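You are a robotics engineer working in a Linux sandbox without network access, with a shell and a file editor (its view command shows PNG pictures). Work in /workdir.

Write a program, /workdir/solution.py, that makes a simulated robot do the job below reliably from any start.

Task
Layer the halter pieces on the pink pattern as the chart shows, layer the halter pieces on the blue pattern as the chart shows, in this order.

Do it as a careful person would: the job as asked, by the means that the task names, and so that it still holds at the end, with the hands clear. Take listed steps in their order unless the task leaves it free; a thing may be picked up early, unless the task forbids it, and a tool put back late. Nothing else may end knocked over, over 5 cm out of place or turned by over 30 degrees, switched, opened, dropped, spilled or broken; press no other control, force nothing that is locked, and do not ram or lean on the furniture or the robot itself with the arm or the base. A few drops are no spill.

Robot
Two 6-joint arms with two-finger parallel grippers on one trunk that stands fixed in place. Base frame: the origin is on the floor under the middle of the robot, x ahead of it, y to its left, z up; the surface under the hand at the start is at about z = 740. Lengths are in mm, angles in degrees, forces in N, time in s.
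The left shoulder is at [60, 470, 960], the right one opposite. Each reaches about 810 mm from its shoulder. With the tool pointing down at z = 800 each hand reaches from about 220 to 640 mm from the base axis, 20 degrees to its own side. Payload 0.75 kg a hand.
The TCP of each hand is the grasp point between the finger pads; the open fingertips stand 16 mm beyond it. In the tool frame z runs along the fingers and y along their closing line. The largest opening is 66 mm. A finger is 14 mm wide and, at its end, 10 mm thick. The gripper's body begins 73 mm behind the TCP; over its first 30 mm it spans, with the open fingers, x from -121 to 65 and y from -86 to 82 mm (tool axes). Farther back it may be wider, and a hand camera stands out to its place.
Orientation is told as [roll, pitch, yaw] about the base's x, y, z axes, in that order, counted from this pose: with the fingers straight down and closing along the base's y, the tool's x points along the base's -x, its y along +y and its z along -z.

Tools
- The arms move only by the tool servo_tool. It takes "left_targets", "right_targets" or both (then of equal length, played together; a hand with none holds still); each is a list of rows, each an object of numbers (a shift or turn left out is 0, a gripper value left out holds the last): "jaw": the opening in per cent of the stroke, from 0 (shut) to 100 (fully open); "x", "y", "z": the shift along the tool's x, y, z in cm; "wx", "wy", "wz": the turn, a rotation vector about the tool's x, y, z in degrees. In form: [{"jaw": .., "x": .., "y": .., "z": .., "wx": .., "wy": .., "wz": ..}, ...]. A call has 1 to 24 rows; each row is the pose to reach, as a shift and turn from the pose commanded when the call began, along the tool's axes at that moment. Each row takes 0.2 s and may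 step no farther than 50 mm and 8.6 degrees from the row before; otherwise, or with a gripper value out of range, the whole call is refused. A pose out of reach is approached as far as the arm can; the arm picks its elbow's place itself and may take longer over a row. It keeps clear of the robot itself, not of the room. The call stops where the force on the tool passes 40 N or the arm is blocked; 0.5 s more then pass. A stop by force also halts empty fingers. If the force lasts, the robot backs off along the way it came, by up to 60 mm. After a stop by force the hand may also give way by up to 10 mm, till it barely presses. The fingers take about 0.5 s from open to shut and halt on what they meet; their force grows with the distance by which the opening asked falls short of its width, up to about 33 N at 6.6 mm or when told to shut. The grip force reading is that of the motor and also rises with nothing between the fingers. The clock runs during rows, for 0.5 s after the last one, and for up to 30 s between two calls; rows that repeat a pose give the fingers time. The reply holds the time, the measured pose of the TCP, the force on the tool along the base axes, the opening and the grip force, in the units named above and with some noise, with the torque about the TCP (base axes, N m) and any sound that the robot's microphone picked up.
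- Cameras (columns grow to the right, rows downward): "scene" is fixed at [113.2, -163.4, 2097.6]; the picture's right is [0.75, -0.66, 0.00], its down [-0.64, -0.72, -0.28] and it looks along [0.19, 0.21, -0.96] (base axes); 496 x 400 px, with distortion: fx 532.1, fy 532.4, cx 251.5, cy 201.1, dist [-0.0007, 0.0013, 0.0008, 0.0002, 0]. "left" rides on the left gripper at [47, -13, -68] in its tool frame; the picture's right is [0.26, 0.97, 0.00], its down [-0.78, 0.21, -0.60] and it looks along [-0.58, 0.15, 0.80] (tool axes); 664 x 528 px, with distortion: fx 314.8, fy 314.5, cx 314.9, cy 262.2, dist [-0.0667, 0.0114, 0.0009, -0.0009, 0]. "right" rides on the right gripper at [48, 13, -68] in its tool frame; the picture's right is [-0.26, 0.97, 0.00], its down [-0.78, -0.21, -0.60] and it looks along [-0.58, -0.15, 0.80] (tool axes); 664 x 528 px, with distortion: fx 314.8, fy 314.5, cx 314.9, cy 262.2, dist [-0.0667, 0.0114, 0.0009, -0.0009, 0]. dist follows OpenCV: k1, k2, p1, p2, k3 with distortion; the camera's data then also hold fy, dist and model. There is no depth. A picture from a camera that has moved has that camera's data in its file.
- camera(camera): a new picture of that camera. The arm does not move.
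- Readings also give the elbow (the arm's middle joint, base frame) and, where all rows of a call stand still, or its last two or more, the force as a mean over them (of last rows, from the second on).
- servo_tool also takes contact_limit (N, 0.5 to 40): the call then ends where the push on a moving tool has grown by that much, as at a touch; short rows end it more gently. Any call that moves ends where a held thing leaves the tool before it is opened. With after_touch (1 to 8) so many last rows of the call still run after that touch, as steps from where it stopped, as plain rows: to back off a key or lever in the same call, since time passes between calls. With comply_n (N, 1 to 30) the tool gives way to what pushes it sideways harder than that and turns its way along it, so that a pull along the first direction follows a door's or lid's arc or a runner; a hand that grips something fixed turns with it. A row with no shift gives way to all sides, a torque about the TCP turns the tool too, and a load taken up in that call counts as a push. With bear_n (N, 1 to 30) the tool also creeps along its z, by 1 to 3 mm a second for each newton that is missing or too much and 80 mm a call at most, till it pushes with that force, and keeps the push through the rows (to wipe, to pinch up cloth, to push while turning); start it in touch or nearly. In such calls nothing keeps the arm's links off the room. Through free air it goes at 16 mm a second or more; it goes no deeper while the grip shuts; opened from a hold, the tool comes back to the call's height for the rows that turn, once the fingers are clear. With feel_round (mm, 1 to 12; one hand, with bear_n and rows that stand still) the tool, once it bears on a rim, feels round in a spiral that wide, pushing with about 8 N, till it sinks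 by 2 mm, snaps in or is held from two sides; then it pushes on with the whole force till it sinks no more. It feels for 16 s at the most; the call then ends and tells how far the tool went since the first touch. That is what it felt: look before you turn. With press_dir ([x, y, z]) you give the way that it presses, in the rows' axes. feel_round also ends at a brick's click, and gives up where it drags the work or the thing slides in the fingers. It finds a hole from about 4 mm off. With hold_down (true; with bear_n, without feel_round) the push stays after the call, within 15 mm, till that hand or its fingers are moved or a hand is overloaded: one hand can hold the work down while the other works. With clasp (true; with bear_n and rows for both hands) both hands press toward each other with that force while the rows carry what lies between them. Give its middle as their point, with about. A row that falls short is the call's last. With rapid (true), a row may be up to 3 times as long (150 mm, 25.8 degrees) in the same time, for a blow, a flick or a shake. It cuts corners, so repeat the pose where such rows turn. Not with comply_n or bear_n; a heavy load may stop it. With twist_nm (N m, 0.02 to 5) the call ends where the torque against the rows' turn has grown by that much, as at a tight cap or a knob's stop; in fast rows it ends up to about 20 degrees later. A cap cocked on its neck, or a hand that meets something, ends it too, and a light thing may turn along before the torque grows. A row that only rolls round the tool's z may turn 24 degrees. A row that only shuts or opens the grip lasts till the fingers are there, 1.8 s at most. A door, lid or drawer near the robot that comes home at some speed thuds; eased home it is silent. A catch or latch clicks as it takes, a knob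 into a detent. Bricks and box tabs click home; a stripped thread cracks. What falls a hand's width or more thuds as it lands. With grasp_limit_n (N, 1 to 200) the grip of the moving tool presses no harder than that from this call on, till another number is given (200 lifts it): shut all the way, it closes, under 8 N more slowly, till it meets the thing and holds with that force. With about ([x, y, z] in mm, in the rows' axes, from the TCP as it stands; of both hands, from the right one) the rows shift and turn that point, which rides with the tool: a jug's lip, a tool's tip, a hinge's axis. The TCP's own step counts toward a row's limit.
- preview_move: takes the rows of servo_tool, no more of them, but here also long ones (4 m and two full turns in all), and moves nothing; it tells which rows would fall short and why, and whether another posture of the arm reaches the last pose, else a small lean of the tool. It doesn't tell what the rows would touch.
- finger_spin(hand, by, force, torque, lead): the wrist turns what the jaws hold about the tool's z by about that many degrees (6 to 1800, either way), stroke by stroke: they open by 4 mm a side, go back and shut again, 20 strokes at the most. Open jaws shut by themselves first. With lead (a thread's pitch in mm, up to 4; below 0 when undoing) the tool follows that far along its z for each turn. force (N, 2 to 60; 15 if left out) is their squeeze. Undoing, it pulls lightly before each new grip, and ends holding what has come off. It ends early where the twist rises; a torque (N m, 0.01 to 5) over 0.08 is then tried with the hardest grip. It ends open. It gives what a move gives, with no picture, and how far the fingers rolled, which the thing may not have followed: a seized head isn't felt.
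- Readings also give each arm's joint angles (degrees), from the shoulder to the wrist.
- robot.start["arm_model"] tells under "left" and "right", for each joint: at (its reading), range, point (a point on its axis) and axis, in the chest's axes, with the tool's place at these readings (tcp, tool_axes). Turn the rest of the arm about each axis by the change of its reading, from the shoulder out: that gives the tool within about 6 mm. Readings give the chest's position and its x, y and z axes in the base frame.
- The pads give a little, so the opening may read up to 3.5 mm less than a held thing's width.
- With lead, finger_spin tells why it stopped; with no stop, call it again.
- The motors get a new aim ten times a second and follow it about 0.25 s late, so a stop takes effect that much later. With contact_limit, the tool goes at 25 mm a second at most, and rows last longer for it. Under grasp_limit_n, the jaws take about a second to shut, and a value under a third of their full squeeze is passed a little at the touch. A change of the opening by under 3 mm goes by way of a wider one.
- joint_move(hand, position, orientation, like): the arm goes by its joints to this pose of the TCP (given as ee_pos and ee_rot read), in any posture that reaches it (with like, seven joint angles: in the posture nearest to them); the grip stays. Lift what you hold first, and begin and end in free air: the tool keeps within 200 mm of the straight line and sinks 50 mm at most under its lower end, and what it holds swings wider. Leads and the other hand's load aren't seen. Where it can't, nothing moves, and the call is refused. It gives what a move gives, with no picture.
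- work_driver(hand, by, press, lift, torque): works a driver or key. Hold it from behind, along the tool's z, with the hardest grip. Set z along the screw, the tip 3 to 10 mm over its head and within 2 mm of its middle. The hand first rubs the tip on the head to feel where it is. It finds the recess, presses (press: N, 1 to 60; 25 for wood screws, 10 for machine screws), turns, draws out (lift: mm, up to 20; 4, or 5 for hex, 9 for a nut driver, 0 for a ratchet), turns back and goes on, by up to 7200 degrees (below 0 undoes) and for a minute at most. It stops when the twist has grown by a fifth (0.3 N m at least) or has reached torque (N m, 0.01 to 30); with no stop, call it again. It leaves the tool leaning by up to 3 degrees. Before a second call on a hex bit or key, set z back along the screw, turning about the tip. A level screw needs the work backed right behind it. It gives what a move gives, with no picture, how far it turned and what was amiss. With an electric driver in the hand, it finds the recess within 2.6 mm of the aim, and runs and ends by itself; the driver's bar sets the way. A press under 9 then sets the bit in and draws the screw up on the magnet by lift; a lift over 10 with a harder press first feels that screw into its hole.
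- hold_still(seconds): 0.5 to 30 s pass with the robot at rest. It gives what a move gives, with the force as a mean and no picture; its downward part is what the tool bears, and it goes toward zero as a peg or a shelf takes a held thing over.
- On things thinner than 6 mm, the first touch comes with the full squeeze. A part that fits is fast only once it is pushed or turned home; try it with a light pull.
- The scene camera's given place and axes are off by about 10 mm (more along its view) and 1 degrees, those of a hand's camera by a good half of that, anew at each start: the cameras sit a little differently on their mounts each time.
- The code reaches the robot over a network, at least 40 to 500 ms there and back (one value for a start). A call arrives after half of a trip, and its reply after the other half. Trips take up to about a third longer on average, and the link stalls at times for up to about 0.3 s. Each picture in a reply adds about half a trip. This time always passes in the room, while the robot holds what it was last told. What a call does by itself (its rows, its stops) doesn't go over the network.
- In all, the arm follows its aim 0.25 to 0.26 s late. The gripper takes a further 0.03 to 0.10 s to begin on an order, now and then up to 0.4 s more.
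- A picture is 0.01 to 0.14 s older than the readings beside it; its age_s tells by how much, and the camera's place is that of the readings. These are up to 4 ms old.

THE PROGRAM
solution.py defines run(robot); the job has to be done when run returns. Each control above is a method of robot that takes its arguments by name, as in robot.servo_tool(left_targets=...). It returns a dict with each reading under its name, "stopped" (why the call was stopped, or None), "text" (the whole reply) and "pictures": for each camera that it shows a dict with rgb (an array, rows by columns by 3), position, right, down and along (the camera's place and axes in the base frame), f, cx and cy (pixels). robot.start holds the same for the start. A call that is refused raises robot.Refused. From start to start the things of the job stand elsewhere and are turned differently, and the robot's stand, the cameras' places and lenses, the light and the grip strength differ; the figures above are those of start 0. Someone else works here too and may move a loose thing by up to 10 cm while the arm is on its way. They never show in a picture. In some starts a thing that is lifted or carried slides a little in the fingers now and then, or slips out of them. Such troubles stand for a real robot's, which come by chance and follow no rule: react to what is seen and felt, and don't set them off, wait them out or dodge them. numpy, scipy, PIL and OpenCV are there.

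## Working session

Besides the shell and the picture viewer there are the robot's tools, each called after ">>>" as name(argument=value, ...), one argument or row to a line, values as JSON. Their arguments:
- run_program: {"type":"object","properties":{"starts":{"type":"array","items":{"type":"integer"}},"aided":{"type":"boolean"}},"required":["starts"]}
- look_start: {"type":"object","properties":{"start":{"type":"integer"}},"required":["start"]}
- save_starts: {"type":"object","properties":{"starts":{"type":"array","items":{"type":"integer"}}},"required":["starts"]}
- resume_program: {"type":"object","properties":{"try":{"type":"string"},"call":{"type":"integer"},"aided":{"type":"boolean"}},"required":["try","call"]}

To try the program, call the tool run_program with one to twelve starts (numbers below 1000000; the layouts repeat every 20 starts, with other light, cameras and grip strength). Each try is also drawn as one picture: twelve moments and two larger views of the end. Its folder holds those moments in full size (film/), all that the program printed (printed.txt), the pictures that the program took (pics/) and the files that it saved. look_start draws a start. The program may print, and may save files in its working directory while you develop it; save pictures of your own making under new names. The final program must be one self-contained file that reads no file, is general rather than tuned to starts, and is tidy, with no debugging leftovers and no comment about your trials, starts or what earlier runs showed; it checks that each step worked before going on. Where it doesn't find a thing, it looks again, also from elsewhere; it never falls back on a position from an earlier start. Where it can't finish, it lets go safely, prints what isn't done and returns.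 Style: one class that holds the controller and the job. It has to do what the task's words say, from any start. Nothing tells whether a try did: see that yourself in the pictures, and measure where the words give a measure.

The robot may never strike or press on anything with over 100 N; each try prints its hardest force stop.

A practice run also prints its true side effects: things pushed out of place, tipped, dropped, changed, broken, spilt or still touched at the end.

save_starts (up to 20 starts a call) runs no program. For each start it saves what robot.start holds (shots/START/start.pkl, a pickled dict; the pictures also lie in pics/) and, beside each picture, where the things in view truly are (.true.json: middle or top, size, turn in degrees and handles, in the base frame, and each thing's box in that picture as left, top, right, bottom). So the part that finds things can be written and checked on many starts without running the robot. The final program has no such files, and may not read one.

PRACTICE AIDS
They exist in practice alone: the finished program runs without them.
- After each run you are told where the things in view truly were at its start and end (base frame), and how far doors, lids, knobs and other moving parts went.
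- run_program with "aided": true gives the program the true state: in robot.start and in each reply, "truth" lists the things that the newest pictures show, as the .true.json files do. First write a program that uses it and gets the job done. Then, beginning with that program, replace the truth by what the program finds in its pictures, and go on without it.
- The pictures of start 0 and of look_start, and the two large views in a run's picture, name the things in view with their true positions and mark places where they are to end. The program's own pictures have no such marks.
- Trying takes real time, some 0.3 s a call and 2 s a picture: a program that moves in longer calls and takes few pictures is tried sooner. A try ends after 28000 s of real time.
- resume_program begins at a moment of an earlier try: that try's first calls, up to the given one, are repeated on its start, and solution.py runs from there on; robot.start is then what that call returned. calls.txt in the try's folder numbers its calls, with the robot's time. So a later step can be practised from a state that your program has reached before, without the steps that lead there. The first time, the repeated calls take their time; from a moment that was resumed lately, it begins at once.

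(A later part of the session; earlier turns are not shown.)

```bash
cd /workdir; cat dev/p3.py
```

```text
    # ---------------------------------------------------------------- taking hold

    def can_reach(self, arm, place, axes):
        q, miss = self.solve(arm, place, axes, arm.aim)
        if miss > 1:
            return False
        row = self.row(arm.command, *self.chain(arm, q)[:2], arm.jaw)
        return "fall short" not in self.robot.preview_move(**{arm.name + "_targets": [row]})["text"]

    def stances(self, arm, point, yaw):
        """Yaws and pitches in which the hand reaches a point of the mat, the most upright and square first."""
        yaw = self.wound(arm, point, yaw)
        choices = sorted(((skew, pitch) for skew in (0, 8, -8, 16, -16) for pitch in range(24, -40, -6)),
                         key=lambda choice: 1.3 * abs(choice[0]) + abs(choice[1]))
        return [(yaw + skew, pitch) for skew, pitch in np.radians(choices)
                if self.stretch(arm, raised(point, MAT_Z), tool_axes(yaw + skew, pitch)) < REACH - 5]

    def land(self, arm, point, axes, floor=MAT_Z):
        """Lowers the fingertips till they bear lightly on the mat."""
        self.move(arm, raised(point, floor + 14), axes, step=20)
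        self.settle(arm, 1.5, 1)
        for height in (8, 3.5):
            self.move(arm, raised(point, floor + height), axes, step=4)
        force = arm.name + "_wrist_force"
        free, give = self.state[force][2], np.clip((self.outward(arm, point)[0] / 330) ** 2, 0.6, 2.5)
        for _ in range(14):
            place, turn = self.tip_pose(arm)
            step = max(0.7 * (place[2] - floor - 0.5), give)
            arm.aim = arm.aim + self.solve(arm, place - step * UP, turn, arm.q)[0] - arm.q
            stopped = self.send(arm, [(*self.led(arm), arm.jaw)])
            height = self.tip_pose(arm)[0][2]
            if place[2] - height > 0.5 * step and height > floor + 1.5:
                free = self.state[force][2]
            if stopped or (self.state[force][2] - free > 4 and place[2] - height < 0.3 * step):
                return

    def stack_under(self, point):
        """The stack that open fingers at a point would come down on, if any."""
        for stack in self.stacks.values():
            border = placed(OUTLINE * SIZES[stack.colour], stack.pose).astype(np.float32)
            if cv2.pointPolygonTest(border, tuple(map(float, point)), True) > -6:
                return stack
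        return None

    def pinch(self, arm, thing, station, facing=1, corner=0):
        """Takes a piece by a corner, with a finger on the mat to either side, so that it rises between them.

        The hand faces the way the corner points, or with facing -1 the other way. Returns where it grips the piece.
        """
        soft, pose = thing.kind != "cup", joined(thing.pose, CORNERS[corner])
        apex, ahead = placed(APEX * SIZES[thing.kind], pose), turned([1, 0], pose[2])
        distance, bearing = self.outward(arm, apex)
        creep = turned([np.interp(distance, [400, 560, 660], [0.5, 2, 5]), 0], bearing)
        stances = self.stances(arm, apex - station * ahead, pose[2] + (facing < 0) * np.pi)
        if not stances:
            raise GiveUp(f"the {thing.kind} piece is out of reach")
        self.cross(arm, np.r_[max(apex[0], STAND_X + 70), apex[1], 860, stances[0]], jaw=48 if soft else STROKE, rest=0)
        for stance in stances:
            axes = tool_axes(*stance)
            edge = 6 * axes[:2, 2] @ ahead  # a leaning fingertip meets the cloth with its edge
            point = apex - (station - edge) * ahead - creep
            if self.can_reach(arm, raised(point, MAT_Z - 1), axes):
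                break
        else:
            raise GiveUp(f"the {thing.kind} piece lies too near the robot")
        self.travel(arm, np.r_[max(point[0], STAND_X + 50), point[1], 830, stance], np.r_[point, 789, stance], rest=0)

        stack = self.stack_under(point)
        if stack is None:
            self.land(arm, point, axes)
            miss = within(self.tip_pose(arm)[0][:2] - point - 0.6 * creep, np.r_[0, 0, pose[2]])
            if abs(miss[0]) > 2 or abs(miss[1]) > 3.5:
                point = point - 0.8 * turned(miss, pose[2])
                self.land(arm, point, axes)
        else:
            self.move(arm, raised(point + creep, self.top_of(stack) + 8), axes, step=10)
            self.move(arm, raised(point + creep, self.top_of(stack) + 1), axes, step=3)
            self.settle(arm)
        for count in range(5):
            self.grip(arm, 0, grasp_limit_n=200 if soft else 10)
            if count and self.state[arm.name + "_grasp_force"] > (14 if soft else 7):
                break
        place = self.tip_pose(arm)[0]
        stopped = self.move(arm, place + 14 * UP, axes, step=6)
        depth = (apex - place[:2]) @ ahead + edge
        if stopped or depth < 4 or self.state[arm.name + "_opening"] < 0.8:
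            self.move(arm, place + 4 * UP, axes, step=6)
            self.let_go(arm)
            raise GiveUp(f"the fingers got no firm hold of the {thing.kind} piece")
        arm.load, self.plan[thing.blob] = thing.kind, list(TONES).index("mat")
        return SimpleNamespace(at=within(place[:2], pose), skew=wrap(stance[0] - pose[2]), pitch=stance[1],
                               height=place[2] - (self.top_of(stack) if stack else MAT_Z))

    def let_go(self, arm, opening=30.0, forward=6.0, rise=45.0):
        """Opens, and draws the fingers up and a little the way the hand faces."""
        arm.load = None
        self.grip(arm, opening)
        away = raised(turned([forward, 0], arm.turn[0]), rise)
        self.travel(arm, np.r_[self.aimed(arm)[0] + away, arm.turn], step=12, rest=0)

    # ---------------------------------------------------------------- towing the gold

    @staticmethod
    def bent_track(start, bend, radius, run):
        """The poses of a piece that is towed round a bend and then straight on."""
        arc = radius * abs(bend)
        way = np.linspace(0, arc + run, 13)
        headings = start[2] + bend * np.minimum(way / max(arc, 1), 1)
        middle = (headings[1:] + headings[:-1]) / 2
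        steps = np.diff(way)[:, None] * np.column_stack([np.cos(middle), np.sin(middle)])
        return trailing(placed(AXLE, start) + np.vstack([[0, 0], np.cumsum(steps, axis=0)]), headings)

    @staticmethod
    def smooth_track(start, end):
        """The poses of a piece that is towed along a curve which runs out straight into a pose."""
        span = np.linalg.norm(placed(AXLE, end) - placed(AXLE, start))
        knots = np.array([placed(AXLE + [span * share, 0], pose)
                          for share, pose in ((0, start), (0.22, start), (-0.55, end), (-0.3, end), (0, end))])
        t = np.linspace(0, 1, 19)[:, None]
        for _ in range(4):
            ahead = np.diff(knots, axis=-2)
            knots = knots[..., :-1, :] + t[..., None] * ahead
        return trailing(knots[:, 0], np.unwrap(np.r_[start[2], np.arctan2(ahead[:, 0, 1], ahead[:, 0, 0])])[1:])

    def room_for(self, piece):
        """How far each cell of the plan is from anything but bare mat and from any other piece; the mat's bounds."""
        own = ndimage.binary_dilation(piece.blob, iterations=3)
        taken = np.any([thing.blob for kind in LAYERS for thing in self.things(kind)], axis=0) & ~own
        bare, free = (ndimage.distance_transform_edt(area) * PLAN_CELL for area in (self.shows("mat") | own, ~taken))
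        low, high = np.percentile(self.cells[bare > 4], [0.2, 99.8], axis=0) + [[-6], [6]]
        return SimpleNamespace(bare=bare, free=free, low=low, high=high)

    @staticmethod
    def lack(distances, points, wanted):
        """The share of the room wanted round some points that is missing."""
        cells = np.moveaxis((points - PLAN_CORNER) / PLAN_CELL, -1, 0)
        return np.mean(np.clip(1 - ndimage.map_coordinates(distances, cells, order=1) / wanted, 0, 1), axis=-1)

    def rate(self, room, corner, track, flip=False):
        """A tow by a corner with the hand that suits it best, the pose in which it leaves the piece, and its cost."""
        last = joined(track[-1], [-2 * APEX[0] - FLIP_GAIN, 0, np.pi]) if flip else track[-1]
        swept = along(BODY, np.vstack([track, last]))
        grip, hands = placed(APEX, track[0]), along(np.array([[TOW_LEAD, 0]]), track)[:, 0]
        cost = (900 * self.lack(room.free, swept[-1], 10) + 1200 * self.lack(room.free, swept, 6).max()
                + 300 * self.lack(room.bare, placed(FINGER_ROOM, track[0]), 10)
                + 20 * np.abs(swept - np.clip(swept, room.low, room.high)).sum(2).mean(1).max()
                + 8 * max(min(STAND_X + 36, hands[0, 0]) - hands[:, 0].min(), 0)
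                + 4 * max(STAND_X + 25 + 45 * abs(np.sin(track[0, 2])) - grip[0], 0))
        points = np.vstack([grip, hands, placed(APEX, last) if flip else hands[-1]])
        headings, options = np.r_[track[0, 2], track[:, 2], track[-1, 2]], []
        for arm in self.arms.values():
            x, y = (points - arm.points[1, :2]).T
            distance = np.hypot(x, y)
            strain = (0.8 * max(distance[0] - 550, 0) + flip * 0.5 * max(distance[-1] - 570, 0)
                      + 2 * max(distance.max() - 640, 0) + 2 * max(190 - distance.min(), 0))
            for facing in (1, -1):
                twist = np.abs(np.unwrap(wrap(headings + (facing < 0) * np.pi - np.arctan2(y, x))))
                if twist[0] < WRIST_TURN - 0.1 and twist.max() < WRIST_TURN + 0.2:
                    options.append((strain + 3 * twist.max() + 200 * max(twist.max() - WRIST_TURN, 0) + 25 * (facing < 0 and not flip), arm.name, facing))
        strain, hand, facing = min(options, default=(np.inf, HANDS[0], 1))
        return SimpleNamespace(arm=self.arms[hand], facing=facing, corner=corner, track=track, flip=flip, home=False,
                               result=joined(last, inverse(CORNERS[-corner if flip else corner])), cost=cost + strain)

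    def way_home(self, room, pose, stack):
        """The best tow from a pose onto a stack. Only a long and nearly straight one brings a piece in line."""
        tows = []
        for corner in (1, -1):
            track = self.smooth_track(joined(pose, CORNERS[corner]), joined(stack.pose, CORNERS[corner]))
            steps = np.linalg.norm(np.diff(along(AXLE[None], track)[:, 0], axis=0), axis=1) + 1e-3
            curvature = np.abs(np.diff(track[:, 2]) / steps).max()
            tow = self.rate(room, corner, track) if curvature < 1 / 25 else SimpleNamespace(cost=np.inf)
            tow.cost += 8000 * max(curvature - 1 / 300, 0) + 0.6 * max(170 - steps.sum(), 0) + 0.05 * steps.sum()
            tow.home = True
            tows.append(tow)
        return min(tows, key=lambda tow: tow.cost)

    def next_tow(self, piece, stack):
        """Tows a piece home if it can; else turns it over or shifts it, to where it has a good way home."""
        room, flip = self.room_for(piece), piece.face == "glitter"
        best = SimpleNamespace(cost=np.inf) if flip else self.way_home(room, piece.pose, stack)
        if best.cost < FAIR_TOW:
            return best
        tows = []
        for corner in (0, 1, -1):
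            for bend, radius, run in itertools.product(np.radians(np.arange(-108, 109, 12)), (70, 140, 280), range(0, 280, 20)):
                if radius * abs(bend) + run < 300 and (bend or radius == 70):
                    tow = self.rate(room, corner, self.bent_track(joined(piece.pose, CORNERS[corner]), bend, radius, run), flip)
                    tow.cost += 25 * abs(bend) + 0.03 * run + (0 if flip else FAIR_TOW)
                    tows.append(tow)
        for tow in sorted(tows, key=lambda tow: tow.cost):
            if tow.cost > best.cost:
                break
            tow.cost += self.way_home(room, tow.result, stack).cost
            best = min(best, tow, key=lambda tow: tow.cost)
        if best.cost == np.inf:
            raise GiveUp("there is no way to tow the gold piece")
        return best

    def tow(self, piece, tow, stack):
        """Drags a piece by a lifted corner, turns it like a page if it is to be turned, and lets the corner fall."""
        arm, track = tow.arm, tow.track
        self.park(self.other(arm))
        hold = self.pinch(arm, piece, station=7.0, facing=tow.facing, corner=tow.corner)
        yaw, pitch, _ = arm.turn
        yaw -= wrap(yaw - track[0, 2] - (tow.facing < 0) * np.pi) + track[0, 2]
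        height = TOW_HEIGHT if not tow.home else self.choice("height", HOME_HEIGHT)
        lead = hold.at[0] - slack(height)
        shares = np.linspace(0, 1, len(track))
        floors = MAT_Z + tow.home * (PATTERN_Z - MAT_Z) * np.minimum(2 * shares, 1)
        last = 0.0 if not tow.home else pitch + tow.facing * self.choice("lean", 0.0)
        self.travel(arm, *[np.r_[placed([lead, hold.at[1]], pose), floor + height, yaw + pose[2], pitch + (last - pitch) * min(1.5 * share, 1)]
                           for pose, floor, share in zip(track, floors, shares)][::2], step=11, rest=2)
        end = track[-1]
        if tow.flip:
            arc = ((-30, 68, 0.25), (30, 62, 0.75), (60, 45, 1), (85, 28, 1))
            self.travel(arm, *[np.r_[placed(-APEX - [past, 0], end), MAT_Z + z, yaw + end[2], -tow.facing * FLIP_PITCH * share]
                               for past, z, share in arc], step=10)
            self.let_go(arm, opening=50, forward=-30 * tow.facing, rise=42)
        elif tow.home:
            self.settle(arm)
            self.let_go(arm, opening=16, forward=0)
        else:
            self.travel(arm, np.r_[placed([hold.at[0] - slack(HOME_HEIGHT), 0], end), MAT_Z + HOME_HEIGHT, arm.turn], step=8)
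            self.let_go(arm, opening=16, forward=0)

    def choice(self, name, value):
        return value

    # ---------------------------------------------------------------- laying

    def find_stack(self, view, stack):
        """Finds a stack again by its top, in case it has been moved."""
        self.draw_plan(view)
        found = self.things(LAYERS[stack.layers - 1] if stack.layers else stack.colour)
        top = min(found, key=lambda thing: np.linalg.norm(thing.middle - stack.pose[:2]), default=None)
        if top is not None and np.linalg.norm(top.middle - stack.pose[:2]) < 130:
            self.fit_thing(view, top, stack.pose[2], self.top_of(stack))
            if top.fit > 0.6 and (not stack.layers or np.linalg.norm(top.pose[:2] - stack.pose[:2]) > 12):
                stack.pose = top.pose

    def watch(self, arm, stack):
        """Sets the other hand's camera beside a stack. Returns a function that takes a view from there."""
        eye = self.other(arm)
        x, y = placed([-74, -152 * arm.side], stack.pose)
        forward = max(STAND_X + 60 - x, 0)
        self.cross(eye, [x + forward, y, 941, 0, forward / 150, arm.side * np.radians(35)], jaw=STROKE, rest=2)
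        first = self.look(eye)
        self.find_stack(first, stack)
        return lambda: self.view_of(eye, self.robot.camera(camera=eye.name)["pictures"][eye.name], first.place, first.axes)

    @staticmethod
    def worst_miss(pose, stack):
        return np.linalg.norm(within(placed(OUTLINE, pose), stack.pose) - OUTLINE, axis=1).max()

    def draw_in(self, arm, hold, stack):
        """Spreads a hanging piece by dragging it over the stand's top, and draws it from there toward the stack."""
        def on_axis(x, z, pitch=0.0):
            y = stack.pose[1] + (x - stack.pose[0]) * np.tan(stack.pose[2])
            return np.array([x, y, z, stack.pose[2] + hold.skew, pitch])

        self.travel(arm, on_axis(STAND_X + 90, CARRY_Z), on_axis(STAND_X + 75, STAND_Z + 94), step=20, rest=0)
        self.travel(arm, on_axis(STAND_X + 40, STAND_Z + 60), on_axis(STAND_X - 60, STAND_Z + 60), step=10)
        take_view = self.watch(arm, stack)

        # The piece's base must leave the stand before its middle lies down, so the hand stays higher for a near stack.
        pitch, home = max(hold.pitch, np.radians(-12)), placed(hold.at, stack.pose)[0]
        high = np.interp(home, [STAND_X + 170, STAND_X + 215], [22, 0])
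        self.travel(arm, on_axis(STAND_X + 5, STAND_Z + 58), on_axis(STAND_X + 45, STAND_Z + 32),
                    on_axis(STAND_X + 75, STAND_Z - 13 + high), on_axis(STAND_X + 130, STAND_Z - 37 + high, pitch),
                    on_axis(max(home - 52 - slack(self.lay_height), STAND_X + 147),
                            self.top_of(stack) + max(self.lay_height, 9 + high * 0.7), pitch), step=9, rest=2)
        return take_view

    def steer(self, arm, hold, face, stack, take_view):
        """Drags a piece home on a stack, swinging the hand out to bring its base in line. Returns its last fit."""
        floor, grip = self.top_of(stack), np.array([hold.at[0] + 3, 0])
        length, home = grip[0] - AXLE[0], AXLE[0] - 1.2
        axle = within(self.tip_pose(arm)[0][:2], stack.pose) * [1, 0] - [length, 0]
        rests = [32, 18, 8, 2, 0, 0]
        while True:
            tip = self.tip_pose(arm)[0]
            way = tip[:2] - placed(axle, stack.pose)
            angle, lift = np.arctan2(way[1], way[0]), tip[2] - floor
            guess = np.r_[tip[:2] - turned([hold.at[0] - slack(lift), 0], angle), angle]
            found = self.fit_held(take_view(), face, stack, guess, lift)
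            axle, held = within([placed(AXLE, found.pose), placed(grip, found.pose)], stack.pose)
            short = home - axle[0]
            rests = [rest for rest in rests if rest < max(short - 3, 1)]
            if not rests or found.fit < 0.2 or (len(rests) == 1 and short < 1 and abs(held[1]) < 1):
                return found
            rest = rests.pop(0)
            swing = np.clip(-axle[1] * (length / max(short - 4, 8) - 0.5), -22, 22) if rest > 2 else 0.0
            lead = np.sqrt(length ** 2 - (swing - axle[1]) ** 2)
            first, last = axle[0] + np.clip(short - rest, 0, 3), max(home - rest, axle[0])
            height = max(self.lay_height, 9) if rest > 2 else self.lay_height
            stops = [np.r_[tip[:2] + turned([x + lead + slack(lift) - slack(z), swing] - held, stack.pose[2]), floor + z, arm.turn]
                     for x, z in ((first, (lift + height) / 2), (last, height))]
            self.travel(arm, *stops, step=5, rest=2)

    def lay(self, arm, piece, stack):
        """Takes a piece of cloth to a stack, and lets go only when it lies flat and in place there."""
        hold = self.pinch(arm, piece, station=8.0)
        self.lay_height = self.choice("lay", 5.0)
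        for allowed in (3.2, 3.8, 4.5, 6.0):
            place, (yaw, pitch, _) = self.aimed(arm)[0], arm.turn
            peel = ((15, 21, 1), (40, 71, 0.7), (60, CARRY_Z - place[2], 0.3))
            self.travel(arm, *[np.r_[place + raised(turned([-back, 0], yaw - hold.skew), rise), yaw, pitch * share]
                               for back, rise, share in peel], step=14, rest=0)
            found = self.steer(arm, hold, piece.face, stack, self.draw_in(arm, hold, stack))
            if found.fit > 0.5 and found.filled > 0.85 and self.worst_miss(found.pose, stack) < allowed:
                break
        self.let_go(arm, forward=0)

    def set_cup(self, arm, cup, stack):
        """Carries the cup level, and sets it down in the middle of a stack."""
        size, hold = SIZES["cup"], self.pinch(arm, cup, station=10.0)
        self.travel(arm, np.r_[self.aimed(arm)[0][:2], 850, arm.turn], step=15, rest=0)
        take_view = self.watch(arm, stack)
        goal = np.r_[placed(0.7 * (1 - size) * CENTROID, stack.pose), stack.pose[2]]
        floor = self.top_of(stack) + hold.height
        stop = np.r_[placed(hold.at, goal), floor + 7, goal[2] + hold.skew, hold.pitch]
        self.travel(arm, stop + [0, 0, 850 - stop[2], 0, 0], stop + [0, 0, 25, 0, 0], step=25, rest=0)
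        self.travel(arm, stop, step=6, rest=2)
        self.settle(arm)
        z = self.tip_pose(arm)[0][2] - hold.height + 2
        found = self.fit_outline(take_view(), "cup", size, goal, lambda *_: z, (14, 7, 3, 2, 2), (-size * APEX, 80))
        self.travel(arm, stop - [0, 0, 3, 0, 0], step=3)
        self.let_go(arm, opening=60, forward=0)

    # ---------------------------------------------------------------- the job

    def choose(self, kind, stack):
        """The loose thing of a kind that belongs to a stack: as many as are needed, and of them the nearest to it."""
        others = [other for other in self.stacks.values() if other is not stack and kind in LAYERS[other.layers:]]
        for _ in range(2):
            found = self.loose(kind)[:1 + len(others)]
            if len(found) > len(others):
                break
            self.survey()
        if not found:
            raise GiveUp(f"no loose {kind} piece is to be seen")
        return min(found, key=lambda thing: np.linalg.norm(thing.middle - stack.pose[:2])
                   - sum(np.linalg.norm(thing.middle - other.pose[:2]) for other in others))

    def lies_on(self, arm, kind, stack):
        """Looks whether a piece lies flat and in place on top of a stack."""
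        view = self.look_at(arm, placed(CENTROID, stack.pose))
        size, z = SIZES[kind], self.top_of(stack) + CLOTH_THICKNESS
        goal = np.r_[placed(0.7 * (1 - size) * CENTROID, stack.pose), stack.pose[2]]
        found = self.fit_outline(view, FACES[kind][-1], size, goal, lambda *_: z)
        miss = np.linalg.norm(placed(OUTLINE * size, found.pose) - placed(OUTLINE * size, goal), axis=1).max()
        return found.fit > 0.45 and miss < (12 if kind == "cup" else 8)

    def add_layer(self, stack):
        kind = LAYERS[stack.layers]
        near, heading, trouble = self.choose(kind, stack).middle, stack.pose[2], None
        for _ in range(6):
            home = placed(APEX, stack.pose)
            try:
                piece = self.locate(kind, near, heading)
                near, heading = piece.middle, piece.pose[2]
                if kind == "gold":
                    tow = self.next_tow(piece, stack)
                    self.tow(piece, tow, stack)
                    arm, near, heading = tow.arm, placed(CENTROID, tow.result), tow.result[2]
                    if not tow.home:
                        continue
                else:
                    arm = self.nearest_arm(placed(APEX * SIZES[kind], piece.pose), home)
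                    self.park(self.other(arm))
                    (self.set_cup if kind == "cup" else self.lay)(arm, piece, stack)
                if self.lies_on(arm, kind, stack):
                    stack.layers += 1
                    return
                trouble = "it did not come to lie flat and in place"
            except GiveUp as reason:
                trouble = reason
                self.free_hands()
                self.survey()
            near = self.choose(kind, stack).middle
        raise GiveUp(trouble or "it would not turn over")

    def free_hands(self):
        """Sets down what a hand still holds, over the mat, and takes both hands out of the way."""
        for arm in sorted(self.arms.values(), key=lambda arm: not arm.load):
            self.start_afresh(arm)
            if arm.load and self.state[arm.name + "_opening"] > 0.6:
                x, y = np.maximum(self.aimed(arm)[0][:2], [STAND_X + 130, -np.inf])
                self.cross(arm, np.r_[x, y, 900, arm.turn], rest=0)
                self.travel(arm, np.r_[x + 40, y, 830], np.r_[x + 110, y, 790], step=15)
            if arm.load or arm.jaw < 20:
                self.let_go(arm)
            self.park(arm)

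    def run(self):
        try:
            self.survey(first=True)
            for colour in PATTERNS:
                pattern = self.locate(colour, self.choose_pattern(colour).middle)
                self.stacks[colour] = SimpleNamespace(colour=colour, pose=pattern.pose, layers=0)
            for stack in self.stacks.values():
                while stack.layers < len(LAYERS):
                    self.add_layer(stack)
        except (GiveUp, self.robot.Refused) as reason:
            print(f"Stopped: {reason}.")
        try:
            self.free_hands()
        except (GiveUp, self.robot.Refused) as reason:
            print(f"The hands may not be clear: {reason}.")
        for colour in PATTERNS:
            missing = LAYERS[self.stacks[colour].layers if colour in self.stacks else 0:]
            print(f"Not done on the {colour} pattern: {', '.join(missing)}." if missing else f"The {colour} pattern is layered.")

    def choose_pattern(self, colour):
        if not self.loose(colour):
            self.survey()
        if not self.loose(colour):
            raise GiveUp(f"the {colour} pattern is not to be seen")
        return self.loose(colour)[0]


def run(robot):
    HalterJob(robot).run()
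```

```bash
cd /workdir; cat dev/dbg.py; echo ------; cat dev/e23.py; echo -----; cat dev/sim/cloth.py; echo ----; cat dev/sim/lib.py; echo; cat dev/sim/u1.py; cat dev/sim/v1.py
```

```text
# ======== development layer
import pickle, time, traceback
np.set_printoptions(precision=1, suppress=True, linewidth=170)
_log = open('log.txt', 'w')
def log(*a): _log.write(' '.join(str(x) for x in a) + '\n'); _log.flush()
PAL = np.array([[60,120,60],[0,215,255],[0,128,128],[255,255,255],[150,190,240],[40,40,40],[200,100,255],[255,150,60],[128,0,128]], np.uint8)
class Spy:
    def __init__(s, robot): s.r = robot; s.start = robot.start; s.truth = robot.start.get('truth'); s.Refused = robot.Refused
    def camera(s, **k):
        r = s.r.camera(**k); s.truth = r.get('truth'); return r
    def __getattr__(s, n): return getattr(s.r, n)
deg = lambda a: round(float(np.degrees(a)), 1)
LIMIT = 800
class Dbg(HalterJob):
    n = 0; cur = None; lands = 0
    def t(s): return int(s.state['time_s'])
    def keep(s, view, tag, **more):
        s.n += 1; cv2.imwrite(f'x_{s.n:03d}_{tag}_{view.arm.name}.png', view.picture['rgb'][:, :, ::-1])
        pic = {k: v for k, v in view.picture.items() if k != 'rgb'}
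        pickle.dump(dict(pic=pic, place=view.place, axes=view.axes, hand=view.arm.name, shift=view.arm.expected[21:], truth=s.robot.truth, stacks={k: vars(v).copy() for k, v in s.stacks.items()}, **more), open(f'x_{s.n:03d}_{tag}_{view.arm.name}.pkl', 'wb'))
    def plan_pic(s, tag): s.n += 1; cv2.imwrite(f'p_{s.n:03d}_{tag}.png', PAL[s.plan][::-1, ::-1]); np.save(f'p_{s.n:03d}_{tag}.npy', s.plan.astype(np.int8))
    def true(s, name, near):
        ts = [x for x in s.robot.truth or [] if name in x['name']]
        return min(ts, key=lambda x: np.linalg.norm(np.array(x['centre'][:2]) - near)) if ts else None
    def send(s, arm, poses, **o):
        r = super().send(arm, poses, **o)
        if 'out of reach' in s.state['text']: log('  SHORT', s.state['text'].split('out of reach')[1].split('\n')[0][35:200])
        if r: log('  STOP', arm.name, s.t(), r[:130], s.tip_pose(arm)[0])
        return r
    def grip(s, arm, opening, **o):
        super().grip(arm, opening, **o); s.gs = getattr(s, 'gs', 0) + bool(s.state['stopped'])
        if s.state['stopped'] and 'passed its limit at 40' not in s.state['stopped']: log('  GRIPSTOP', s.state['stopped'][:120])
    def survey(s, first=False):
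        super().survey(first); s.plan_pic('survey')
        log('survey', s.t(), [len(a.sightings) for a in s.arms.values()], [a.expected[15:17] for a in s.arms.values()], ' '.join(f"{k[:4]}{len(s.loose(k))}" for k in SIZES))
    def look_at(s, *a, **k): s.cur = super().look_at(*a, **k); return s.cur
    def locate(s, kind, near, heading=0.0, arm=None):
        n0 = s.t()
        if n0 > LIMIT: raise TimeoutError
        try: t = super().locate(kind, near, heading, arm)
        finally: s.keep(s.cur, 'see' + kind)
        log(f' see {t.face} {s.cur.arm.name[0]} {t.pose[:2]} {deg(t.pose[2])} fit {t.fit:.2f} {t.filled:.2f} t{n0}'); return t
    def pinch(s, arm, thing, station, facing=1, corner=0):
        s.gs = 0; s.lands = 0; h = super().pinch(arm, thing, station, facing, corner)
        log(f"  pinch {arm.name[0]} {h.at - APEX*SIZES[thing.kind]} h {h.height:.1f} pitch {deg(h.pitch)} skew {deg(wrap(h.skew, np.pi))} o {s.state[arm.name + '_opening']} lands {s.lands} stops {s.gs}"); return h
    def land(s, *a): s.lands += 1; super().land(*a)
    def next_tow(s, piece, stack):
        t = super().next_tow(piece, stack); s.plan_pic('lane'); tr = t.track
        log('  tow', 'home' if t.home else 'flip' if t.flip else 'shift', t.arm.name[0], 'corner', t.corner, 'facing', t.facing, 'bend', deg(tr[-1][2] - tr[0][2]), 'cost', round(t.cost), 'to', t.result[:2], deg(wrap(t.result[2]))); return t
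    def tow(s, piece, tow, stack):
        s.towed = tow; super().tow(piece, tow, stack)
    def let_go(s, arm, *a, **k):
        if arm.load == 'gold': s.keep(s.look(arm), 'release', tip=s.tip_pose(arm)); log('  release miss', s.tip_pose(arm)[0] - s.aimed(arm)[0], 'o', s.state[arm.name + '_opening'])
        super().let_go(arm, *a, **k)
    def draw_in(s, *a):
        s.trail = []; return super().draw_in(*a)
    def fit_held(s, view, face, stack, guess, lift):
        f = super().fit_held(view, face, stack, guess, lift); s.keep(view, 'held' + face, guess=guess, lift=lift, face=face, colour=stack.colour)
        a, g = within([placed(AXLE, f.pose), placed([70, 0], f.pose)], stack.pose); s.trail.append(f"{a[0] + 45:.0f}/{a[1]:+.1f}/{g[1]:+.0f} f{f.fit*100:.0f},{f.filled*100:.0f}"); return f
    def steer(s, arm, hold, face, stack, take_view):
        try: f = super().steer(arm, hold, face, stack, take_view)
        finally: log('  steer', ' | '.join(s.trail))
        log(f"  held {within(f.pose[:2], stack.pose)} {deg(f.pose[2] - stack.pose[2])} worst {s.worst_miss(f.pose, stack):.1f}"); return f
    def find_stack(s, view, stack):
        p = stack.pose.copy(); super().find_stack(view, stack); s.keep(view, 'back')
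        if (p != stack.pose).any(): log('  stack moved', stack.pose[:2] - p[:2], deg(stack.pose[2] - p[2]))
    def fit_outline(s, view, face, size, *a, **k):
        s.last = super().fit_outline(view, face, size, *a, **k)
        if face == 'cup' and len(a) > 3: s.keep(view, 'heldcup', z=a[1](0, 0), goal=a[0]); log(f"  cupheld {within(s.last.pose[:2], a[0])} {deg(s.last.pose[2] - a[0][2])} f {s.last.fit:.2f} {s.last.filled:.2f}")
        return s.last
    def lies_on(s, arm, kind, stack):
        ok = super().lies_on(arm, kind, stack); f = s.last; s.keep(s.cur, 'done' + kind); t = s.true(kind, stack.pose[:2]); p = s.true(stack.colour, stack.pose[:2])
        tr = f"true {np.array(t['centre'][:2]) - p['centre'][:2] + [17, 0]} top {t['top_z']}" if t and p else ''
        if kind == 'gold':
            c = CORNERS[s.towed.corner]; got = joined(f.pose, c); tr += f" axle {within(placed(AXLE, got), s.towed.track[-1]) - AXLE} corner {within(placed(APEX, got), s.towed.track[-1]) - APEX}"
        log(f"RESULT {stack.colour} {kind} {ok} {within(f.pose[:2], stack.pose)} {deg(f.pose[2] - stack.pose[2])} f {f.fit:.2f} {f.filled:.2f} {tr} t{s.t()}"); return ok
    def free_hands(s):
        e = traceback.format_exc()
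        if 'GiveUp' in e or 'Dropped' in e: log('TROUBLE', e.strip().split('\n')[-1][-170:])
        super().free_hands()
def run(robot):
    try: Dbg(Spy(robot)).run()
    except Exception: log(traceback.format_exc()[-900:])
------


class Ex(Dbg):
    def pick(s, name, values):
        v = values[s.rng.integers(len(values))]; s.picks.append(f'{name} {v}'); return v
    def choice(s, name, value): return {'height': 36.0}.get(name, value)
    def lies_on(s, arm, kind, stack):
        s.ok = super().lies_on(arm, kind, stack); return True
    def stroke(s, point, way, floor, upright=False):
        arm = s.nearest_arm(point); s.park(s.other(arm)); F = arm.name + '_wrist_force'
        angle = 0 if upright else s.pick('roll', [40, 48]); jaw = 40 if upright else STROKE
        s.cross(arm, np.r_[max(point[0], STAND_X + 70), point[1], 880], jaw=jaw, rest=0)
        for side in (np.sign(way[1]), -np.sign(way[1])):
            roll = -side * np.radians(angle); axes = s.leaned(arm, raised(point, floor), 0, 0, roll)
            off = axes @ [0, side * (jaw / 2 + 2.4), -1.2] * (not upright); at = raised(point, floor) - off; axes = s.leaned(arm, at, 0, 0, roll)
            if all(s.can_reach(arm, at + raised(w, -2), axes) for w in (0 * way, way)): break
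        else: raise GiveUp('too near')
        s.travel(arm, np.r_[at + 50 * UP, 0, 0, roll], np.r_[at + 16 * UP, 0, 0, roll], step=20); s.settle(arm, 1, 2)
        for height in (9, 5): s.move(arm, at + height * UP, axes, step=4)
        give = np.clip((s.outward(arm, point)[0] / 330) ** 2, 0.6, 2.5); step = np.clip(give / 1.5, 0.6, 1.0); tr = []; fs = [s.state[F][2]]
        for _ in range(16):
            place = s.nudge(arm, -step * UP); fs.append(s.state[F][2]); tr.append(f"{place[2] - at[2]:.1f}/{fs[-1]:.0f}")
            if len(fs) > 3 and fs[-1] > np.median(fs[:-2]) + 3 and fs[-2] > np.median(fs[:-2]) + 1.2: break
        log(f'   touch r {s.outward(arm, point)[0]:.0f}', *tr[-7:], (place - at)[:2])
        start = place; n = int(np.linalg.norm(way) / 3) + 1; tr = []; dz = 0
        for k in range(n):
            place = s.nudge(arm, raised(way / n, dz)); lag = (way * (k + 1) / n - (place - start)[:2]) @ unit(way); up = place[2] - start[2]
            dz = give / 2 if lag > 5 else -up if up > 0.4 and lag < 2 else 0
            tr.append(f'{up:+.1f}/{lag:.0f}')
        hand = (place - start)[:2]
        if not getattr(s, 'shown', 0): s.shown = 1; s.keep(s.view_of(arm, s.robot.camera(camera=arm.name)['pictures'][arm.name], *s.camera_pose(arm, arm.q)), 'rub')
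        for dz in (1.5 * give, 1.5 * give, 3): p2 = s.nudge(arm, dz * UP)
        s.move(arm, s.aimed(arm)[0] + 40 * UP, step=12, touching=True)
        log('   stroke', *s.picks, f'side {side:.0f} want {way} hand {hand}', *tr[-3:]); s.picks = []
    def true_up(s, kind, stack, count):
        face, z, off, k0 = FACES[kind][-1], s.top_of(stack) + CLOTH_THICKNESS, np.zeros(3), None
        for i in range(count + 1):
            view = s.look_at(s.nearest_arm(stack.pose[:2]), placed(CENTROID, stack.pose)); s.keep(view, 'stack')
            r = s.fit_outline(view, stack.colour, SIZES[stack.colour], stack.pose, s.rim_height(view), (6, 4, 2.5, 2, 2)); moved = r.pose[:2] - stack.pose[:2]
            if r.fit > 0.35: stack.pose = r.pose
            corners, fit = s.find_corners(view, face, stack.pose, z); t = s.true(kind, stack.pose[:2])
            if corners is None or t['top_z'] > 800: log('HANG'); raise TimeoutError
            log(f"PAT {(corners - placed(TIPS, joined(stack.pose, off))).round().astype(int).tolist()} top {t['top_z']:.0f} pat {moved}", f'got {corners[k0] - before}' if k0 is not None else '')
            if i == count: break
            if np.linalg.norm(corners - placed(TIPS, joined(stack.pose, off)), axis=1).max() < 2.5:
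                log('CONVERGED'); off = np.zeros(3) if off.any() else np.r_[turned([6, 0], s.rng.uniform(0, 6.3)), s.rng.uniform(-0.04, 0.04)]
            goals = placed(TIPS, joined(stack.pose, off)); misses = goals - corners
            k0 = int(np.argmax(np.linalg.norm(misses, axis=1) + 0.4 * (misses * unit(goals - goals.mean(0))).sum(1))); before = corners[k0]
            way = misses[k0] / max(1, np.linalg.norm(misses[k0]) / 20); upright = i >= count - 2; s.picks.append('centre' if upright else f'c{k0}')
            try: s.stroke(corners.mean(0) if upright else corners[k0] + 26 * unit(corners.mean(0) - corners[k0]), way, z, upright)
            except GiveUp as e: log('gave up', str(e)[:40]); s.picks = []; s.free_hands()
    def run(s):
        s.rng = np.random.default_rng(int(s.robot.start['pictures']['left']['rgb'].sum())); s.picks = []
        s.survey(first=True)
        pattern = s.locate('pink', s.choose_pattern('pink').middle); stack = s.stacks['pink'] = SimpleNamespace(colour='pink', pose=pattern.pose, layers=0)
        s.stacks['blue'] = SimpleNamespace(colour='blue', pose=pattern.pose - [0, 346, 0], layers=0)
        try: s.add_layer(stack); stack.layers = 0; s.true_up('gold', stack, 8)
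        except GiveUp as e: log('gave up', e)
        s.free_hands()
LIMIT = 400
def run(robot):
    try: Ex(Spy(robot)).run()
    except TimeoutError: pass
    except Exception: log(traceback.format_exc()[-700:])
-----
import numpy as np, sys, cv2
sys.path.insert(0,'/workdir/dev')
from core import OUTLINE, rim, rotation
from scipy.spatial import Delaunay
from scipy import sparse
F=np.float32
def mesh(h=11.0, seed=0):
    rng=np.random.default_rng(seed); n=len(OUTLINE); ci=[0,11,n-11,n]; O=np.vstack([OUTLINE,OUTLINE[:1]]); B=[]
    for a,b in zip(ci[:-1],ci[1:]):
        P=O[a:b+1]; r=np.r_[0,np.cumsum(np.linalg.norm(np.diff(P,axis=0),axis=1))]; t=np.linspace(0,r[-1],int(round(r[-1]/(h*0.85)))+1)[:-1]
        B.append(np.c_[np.interp(t,r,P[:,0]),np.interp(t,r,P[:,1])])
    B=np.vstack(B); I=np.array([[(i+0.5*(j%2))*h,j*h*0.866] for i in range(-12,12) for j in range(-12,12)])
    a=rng.uniform(0,np.pi); I=(I+rng.uniform(0,h,2))@np.array([[np.cos(a),np.sin(a)],[-np.sin(a),np.cos(a)]])
    I=np.array([p for p in I if cv2.pointPolygonTest(OUTLINE.astype(F),tuple(map(float,p)),True)>0.55*h])
    V=np.vstack([B,I])
    for k in range(8):
        T=Delaunay(V).simplices; A=area(V,T); T=T[np.abs(A)>3]
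        E=np.unique(np.sort(np.vstack([T[:,[0,1]],T[:,[1,2]],T[:,[2,0]]]),1),axis=0)
        if k<7:
            S=np.zeros_like(V); c=np.zeros(len(V))
            for p,q in (E.T,E.T[::-1]): np.add.at(S,p,V[q]); np.add.at(c,p,1)
            V[len(B):]=(S/c[:,None])[len(B):]
    T=np.where((area(V,T)>0)[:,None],T,T[:,::-1])
    return V,T,E,len(B)
def area(V,T):
    a,b=V[T[:,1]]-V[T[:,0]],V[T[:,2]]-V[T[:,0]]; return (a[:,0]*b[:,1]-a[:,1]*b[:,0])/2
def bending(V,T,tip):
    d={}; K=np.zeros((len(V),)*2); A=area(V,T)
    for t,tri in enumerate(T):
        for i in range(3): d.setdefault(tuple(sorted((tri[i],tri[(i+1)%3]))),[]).append((t,tri[(i+2)%3]))
    def cot(a,b): return a@b/abs(a[0]*b[1]-a[1]*b[0])
    for (i,j),o in d.items():
        if len(o)<2: continue
        (t0,k),(t1,l)=o; e0=V[j]-V[i]
        c01,c02,c03,c04=cot(e0,V[k]-V[i]),cot(e0,V[l]-V[i]),cot(-e0,V[k]-V[j]),cot(-e0,V[l]-V[j])
        v=np.array([c03+c04,c01+c02,-c01-c03,-c02-c04]); ix=[i,j,k,l]; K[np.ix_(ix,ix)]+=np.outer(v,v)/(A[t0]+A[t1])*(1+tip*np.exp(-(np.linalg.norm((V[i]+V[j])/2-[75,0])/28)**2))
    return K
G=9810.
class Cloth:
    """x: (n, 3, batch). Lb: bending length; apex +x."""
    def __init__(s,Lb,mu,h=11.0,seed=0,air=1.5,c=9000.,dt=5e-4,tip=3):
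        s.V,s.T,s.E,s.nb=mesh(h,seed); n=len(s.V); s.Lb=np.asarray(Lb,float); s.B=len(s.Lb); s.mu=np.broadcast_to(mu,s.B).astype(F); s.dt=dt; s.air=air
        m=area(s.V,s.T).sum()/n
        s.K=sparse.csr_matrix((bending(s.V,s.T,tip)/m).astype(F)); s.kb=(G*s.Lb**3).astype(F)
        ne=len(s.E); s.D=sparse.csr_matrix((np.r_[np.ones(ne),-np.ones(ne)].astype(F),(np.r_[np.arange(ne),np.arange(ne)],s.E.T.ravel()))); s.Dt=s.D.T.tocsr()
        s.L=np.linalg.norm(s.D@s.V,axis=1).astype(F)[:,None]; s.ks=F(c*c/m)
        s.x=np.zeros((n,3,s.B),F); s.x[:,:2]=s.V[:,:,None]; s.v=s.x*0; s.held=np.zeros((n,s.B),bool); s.prev=None
        s.corners=[int(np.argmin(np.linalg.norm(s.V-p,axis=1))) for p in ([-63,73],[-63,-73],[-75,0],[75,0])]; s.floor=None
    def step(s):
        n=len(s.V); X=s.x.reshape(n,-1); e=(s.D@X).reshape(-1,3,s.B); l=np.sqrt((e*e).sum(1))
        if s.prev is None: s.prev=l
        f=s.ks*((l-s.L)+F(0.25)*(l-s.prev))/l; s.prev=l
        a=(s.Dt@(e*f[:,None]).reshape(len(e),-1)).reshape(n,3,-1)+(s.K@(X+F(1e-4)*s.v.reshape(n,-1))).reshape(n,3,-1)*s.kb
        v=s.v; v*=F(1-s.air*s.dt); v-=a*F(s.dt); v[:,2]-=F(G*s.dt)
        j=np.maximum(-(s.x[:,2]/F(s.dt)+v[:,2]),0); v[:,2]+=j
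        t=np.sqrt(v[:,0]**2+v[:,1]**2)+F(1e-6); k=np.maximum(1-s.mu*j/t,0); v[:,0]*=k; v[:,1]*=k
        s.x+=v*F(s.dt)
    def pinch(s,at,yaw,tilt,half=7.0,fold=55):
        """at (B,2); yaw, tilt (B,) in degrees"""
        s.pose=np.c_[at,np.zeros(s.B),yaw,tilt,np.zeros(s.B)].astype(float); R=axes(s.pose); N=int(0.5/s.dt)
        def local(): return np.einsum('nib,bij->njb',s.x-s.pose[:,:3].T,R)
        p=local(); s.x[:,2]+=(1.5*np.exp(-(p[:,0]**2+p[:,1]**2)/150)).astype(F); pad=(np.abs(p[:,0])<8)&(np.abs(p[:,1])<30)
        for i in range(N+300):
            w=max(2.0,22*(1-i/N))/2; s.step(); p=local(); d=(np.clip(p[:,1],-w,w)-p[:,1])*pad
            if i<N*0.6: s.v[:,2]+=(F(6*G*s.dt)*np.exp(-(p[:,1]**2)/30-np.maximum(np.abs(p[:,0])-10,0)**2/50)).astype(F)
            dd=(d[:,None]*R[:,:,1].T).astype(F); s.x+=dd; s.v+=dd/F(s.dt)*F(0.5); s.v*=F(0.995)
        s.held=pad; s.hi=np.nonzero(pad); s.loc=local()[s.hi[0],:,s.hi[1]]; s.aim=s.pose.copy(); s.mid=s.pose.copy()
    def go(s,pose,T):
        """pose: x y z yaw tilt roll; straight in T seconds, followed with a lag"""
        pose=np.broadcast_to(pose,(s.B,6)); a0=s.aim.copy(); sub=20; N=max(1,int(round(T/s.dt/sub)))
        for i in range(N):
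            s.aim=a0+(pose-a0)*(i+1)/N; k=s.dt*sub/0.07; s.mid+=(s.aim-s.mid)*k; s.pose=s.pose+(s.mid-s.pose)*k
            if s.hi is None:
                for _ in range(sub): s.step()
                continue
            tgt=(np.einsum('kij,kj->ki',axes(s.pose)[s.hi[1]],s.loc)+s.pose[s.hi[1],:3]).astype(F); cur=s.x[s.hi[0],:,s.hi[1]]; vel=(tgt-cur)/F(sub*s.dt)
            for q in range(sub):
                s.step(); s.x[s.hi[0],:,s.hi[1]]=cur+vel*F((q+1)*s.dt); s.v[s.hi[0],:,s.hi[1]]=vel
    def path(s,pts,speed=50):
        for p in pts:
            p=np.broadcast_to(p,(s.B,6)); d=np.abs(p-s.aim); s.go(p,max(np.linalg.norm(d[:,:3],axis=1).max()/speed,d[:,3:].max()/35,0.02))
    def wait(s,T): s.go(s.aim.copy(),T)
    def release(s): s.hi=None
    def w(s): return np.linalg.norm(s.x[s.corners[0]]-s.x[s.corners[1]],axis=0)
    def twist(s): d=s.x[s.corners[0]]-s.x[s.corners[1]]; return np.degrees(np.arctan2(-d[0],d[1]))
    def hang(s):
        c=s.x.mean(0)-s.pose[:,:3].T; b=(s.x[s.corners[0]]+s.x[s.corners[1]])/2-s.pose[:,:3].T
        return [f"w{w:.0f}/c{c[0,i]:+.0f},{c[2,i]:.0f}/b{b[0,i]:+.0f},{b[2,i]:.0f}/t{t:+.0f}" for i,(w,t) in enumerate(zip(s.w(),s.twist()))]
    def draw(s,i,size=200,scale=0.95,view=(35,25),centre=None):
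        a,e=np.radians(view); r=np.array([np.cos(a),np.sin(a),0]); f=np.array([-np.sin(a)*np.cos(e),np.cos(a)*np.cos(e),-np.sin(e)]); u=np.cross(r,f)
        x=s.x[:,:,i].astype(float); c=x.mean(0) if centre is None else centre; im=np.full((size,size,3),255,np.uint8)
        def P(p): return np.int32(np.c_[(p-c)@r,-(p-c)@u]*scale+size/2)
        sh=x*[1,1,0]
        for t in s.T: cv2.fillConvexPoly(im,P(sh[t]),(225,225,225))
        nrm=np.cross(x[s.T[:,1]]-x[s.T[:,0]],x[s.T[:,2]]-x[s.T[:,0]]); nrm/=np.linalg.norm(nrm,axis=1)[:,None]
        for k in np.argsort(-(x[s.T].mean(1)@f)):
            d=nrm[k]@f; cv2.fillConvexPoly(im,P(x[s.T[k]]),(np.array((90,160,230) if d<0 else (220,130,90))*(0.45+0.55*abs(d))).tolist())
        return im
def axes(pose):
    a=np.radians(pose[:,3:]); z=np.zeros(len(a))
    return rotation(np.c_[z,z,a[:,0]])@rotation(np.c_[z,a[:,1],z])@rotation(np.c_[a[:,2],z,z])
def sheet(ims,cols,out='/workdir/tmp/a.png'):
    ims=list(ims)
    while len(ims)%cols: ims.append(ims[0]*0)
    cv2.imwrite(out,np.vstack([np.hstack(ims[i:i+cols]) for i in range(0,len(ims),cols)]))
def P(x,z,y=0,yaw=0,tilt=0,roll=0): return np.stack(np.broadcast_arrays(x,y,z,yaw,tilt,roll),-1).astype(float)
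----
from cloth import *
import copy, time
from multiprocessing import Pool
def fresh(seed,B=24,Lb=(15.5,19.5),st=(4,9),cock=0,yaw=0,mu=(0.7,1.1),side=0.8,fold=55,c=9000,dt=4e-4,tip=3):
    rng=np.random.default_rng(seed); c=Cloth(np.linspace(*Lb,B),rng.uniform(*mu,B),seed=seed,dt=dt,c=c,tip=tip); c.g=75-rng.uniform(*st,B)
    c.pinch(np.c_[c.g,rng.normal(0,side,B)],rng.normal(0,2,B)+yaw,np.zeros(B)-cock,fold=fold); return c
def lift(c,**k): c.path([P(c.g,18,**k),P(c.g-30,45,**k),P(c.g-70,95,**k),P(c.g-80,150,**k)],70); c.wait(0.8)
def flat(c):
    """largest shortfall of the base's width and height of the wide part"""
    wide=c.V[:,0]<0; return (c.w()>139)&(c.x[wide,2].max(0)<12)
END=((104,0,46,0,0),(130,0,20,0,0),(144,0,5,0,0))
def play(c,pts,d=1,speed=50,frames=None,show=()):
    p=[P(a*d,z,y,yw,t,*r) for a,y,z,t,yw,*r in pts]; first=p[0].copy(); first[...,2]=150; c.path([first,p[0]],100); c.wait(0.4)
    for q in p:
        c.path([q],speed)
        if frames is not None: frames.append([c.draw(i,150,0.75) for i in show])
    c.wait(0.5)
    if frames is not None: frames.append([c.draw(i,150,0.75,(35,60)) for i in show])
import pickle, os
def take(c,ix):
    d=copy.copy(c); ix=np.asarray(ix); d.B=len(ix)
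    for k in ('Lb','mu','kb','g','pose','aim','mid'): setattr(d,k,getattr(c,k)[ix].copy())
    full=np.zeros(c.x.shape); full[c.hi[0],:,c.hi[1]]=c.loc
    for k in ('x','v','held','prev'): setattr(d,k,np.ascontiguousarray(getattr(c,k)[...,ix]))
    d.hi=np.nonzero(d.held); d.loc=full[...,ix][d.hi[0],:,d.hi[1]]; return d
def pool(seed):
    f=f'hang{seed}.pkl'
    if not os.path.exists(f):
        c=fresh(seed,32,Lb=(15,19),tip=1); lift(c); m=c.x.mean(0)-c.pose[:,:3].T
        ok=np.nonzero((m[0]<-17)&(np.abs(c.twist())<42)&(c.w()>72)&(c.w()<122))[0]; ok=ok[np.argsort(c.w()[ok])]; ok=ok[np.linspace(0,len(ok)-1,min(14,len(ok))).astype(int)] if len(ok) else [0]
        pickle.dump(take(c,ok),open(f,'wb'))
    return pickle.load(open(f,'rb'))
def trial(a):
    k,(speed,pts),seed=a; c=pool(seed); play(c,pts,-1 if k[0]=='F' else 1,speed); return ''.join('*' if f else '.' for f in flat(c))
def compare(S,seeds=(0,1)):
    with Pool(2) as p:
        p.map(pool,seeds); R=p.map(trial,[(k,v,s) for k,v in S.items() for s in seeds],1)
    for i,k in enumerate(S): r=' '.join(R[i*len(seeds):(i+1)*len(seeds)]); print(f'{k:10s}',r,r.count('*'))
def run2(a):
    k,f,seed=a; c=pool(seed); r=globals()['S2'][k](c); return ''.join('*' if x else '.' for x in (flat(c) if r is None else r))
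def compare2(S,seeds=(0,3)):
    globals()['S2']=S
    with Pool(2) as p: R=p.map(run2,[(k,0,s) for k in S for s in seeds],1)
    for i,k in enumerate(S): r=' '.join(R[i*len(seeds):(i+1)*len(seeds)]); print(f'{k:12s}',r,r.count('*'),flush=True)
def base(c): return ((c.x[c.corners[0]]+c.x[c.corners[1]])/2)[0]

from lib import *
def pinched(seed):
    f=f'pin{seed}.pkl'
    if not os.path.exists(f): pickle.dump(fresh(seed,12,Lb=(14.5,18.5),tip=1),open(f,'wb'))
    return pickle.load(open(f,'rb'))
def edge(c):
    a,b=c.x[c.corners[0]],c.x[c.corners[1]]; return (a+b)/2,c.twist()
def job(a):
    k,seed=a; c=pinched(seed); out=[]
    def rec(t): m,tw=edge(c); out.append(f"{t:>14s} w {' '.join(f'{w:3.0f}' for w in c.w())}  cz {m[2].mean():.0f} x {m[0].mean():.0f}±{m[0].std():.0f} y {m[1].mean():.0f}±{m[1].std():.0f} t {tw.mean():.0f}±{tw.std():.0f}")
    c.path([P(c.g,18),P(50,45)],60)
    if k=='lift':
        for x,z in ((20,75),(0,88),(-15,98),(-25,105),(-35,112),(-40,120),(-45,140)): c.path([P(x,z)],40); c.wait(0.4); rec(f'{x},{z}')
    else:
        h=k
        for x in (0,-60,-120,-180): c.path([P(x,h)],60)
        c.wait(.4); rec(f'h{h} back'); 
        for x in (-120,-60,0,60): c.path([P(x,h)],60)
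        c.wait(.4); rec(f'h{h} fwd')
    return out
if __name__=='__main__':
    with Pool(2) as p:
        p.map(pinched,(0,3))
        for r in p.map(job,[(k,s) for k in ('lift',55,75,90,100) for s in (0,3)],1): print('\n'.join(r))
from u1 import *
def pose(c,sel):
    V=c.V[sel]; out=[]
    for i in range(c.B):
        X=c.x[sel,:2,i]; a=V-V.mean(0); b=X-X.mean(0); th=np.arctan2((a[:,0]*b[:,1]-a[:,1]*b[:,0]).sum(),(a*b).sum())
        R=np.array([[np.cos(th),-np.sin(th)],[np.sin(th),np.cos(th)]]); out.append([*(X.mean(0)-R@V.mean(0)),np.degrees(th)])
    return np.array(out)
back=lambda h: np.interp(h,[5,10,25,50,75],[0,1,6,22,50])
def job(a):
    H,h,t,seed=a; c=pinched(seed); c=take(c,[0,2,4,6,8,11])
    c.path([P(c.g-back(H)*0.3,18),P(c.g-back(H),H)],60); c.path([P(c.g-back(H)+90,H,tilt=t)],70)
    c.path([P(c.g+95-back(z),z,tilt=t) for z in np.linspace(H,h,4)[1:]],50); c.wait(.4); p0=pose(c,c.V[:,0]<-25)
    c.release(); c.wait(0.8); p1=pose(c,c.V[:,0]<-25); L=c.x[c.corners[3],0]-c.x[c.corners[2],0]
    return f'H{H} h{h} t{t} top {np.round(c.x[:,2].max(0))} w {np.round(c.w())} L {np.round(L)} shift {np.round(p1[:,0]-p0[:,0])} at {np.round(p1[:,0]-95)}'
if __name__=='__main__':
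    with Pool(2) as p:
        for r in p.imap(job,[(H,h,t,0) for H,h in ((40,5),(60,5),(60,15),(60,25),(60,35),(60,50),(60,60)) for t in (0,-25,25)],1): print(r,flush=True)
```

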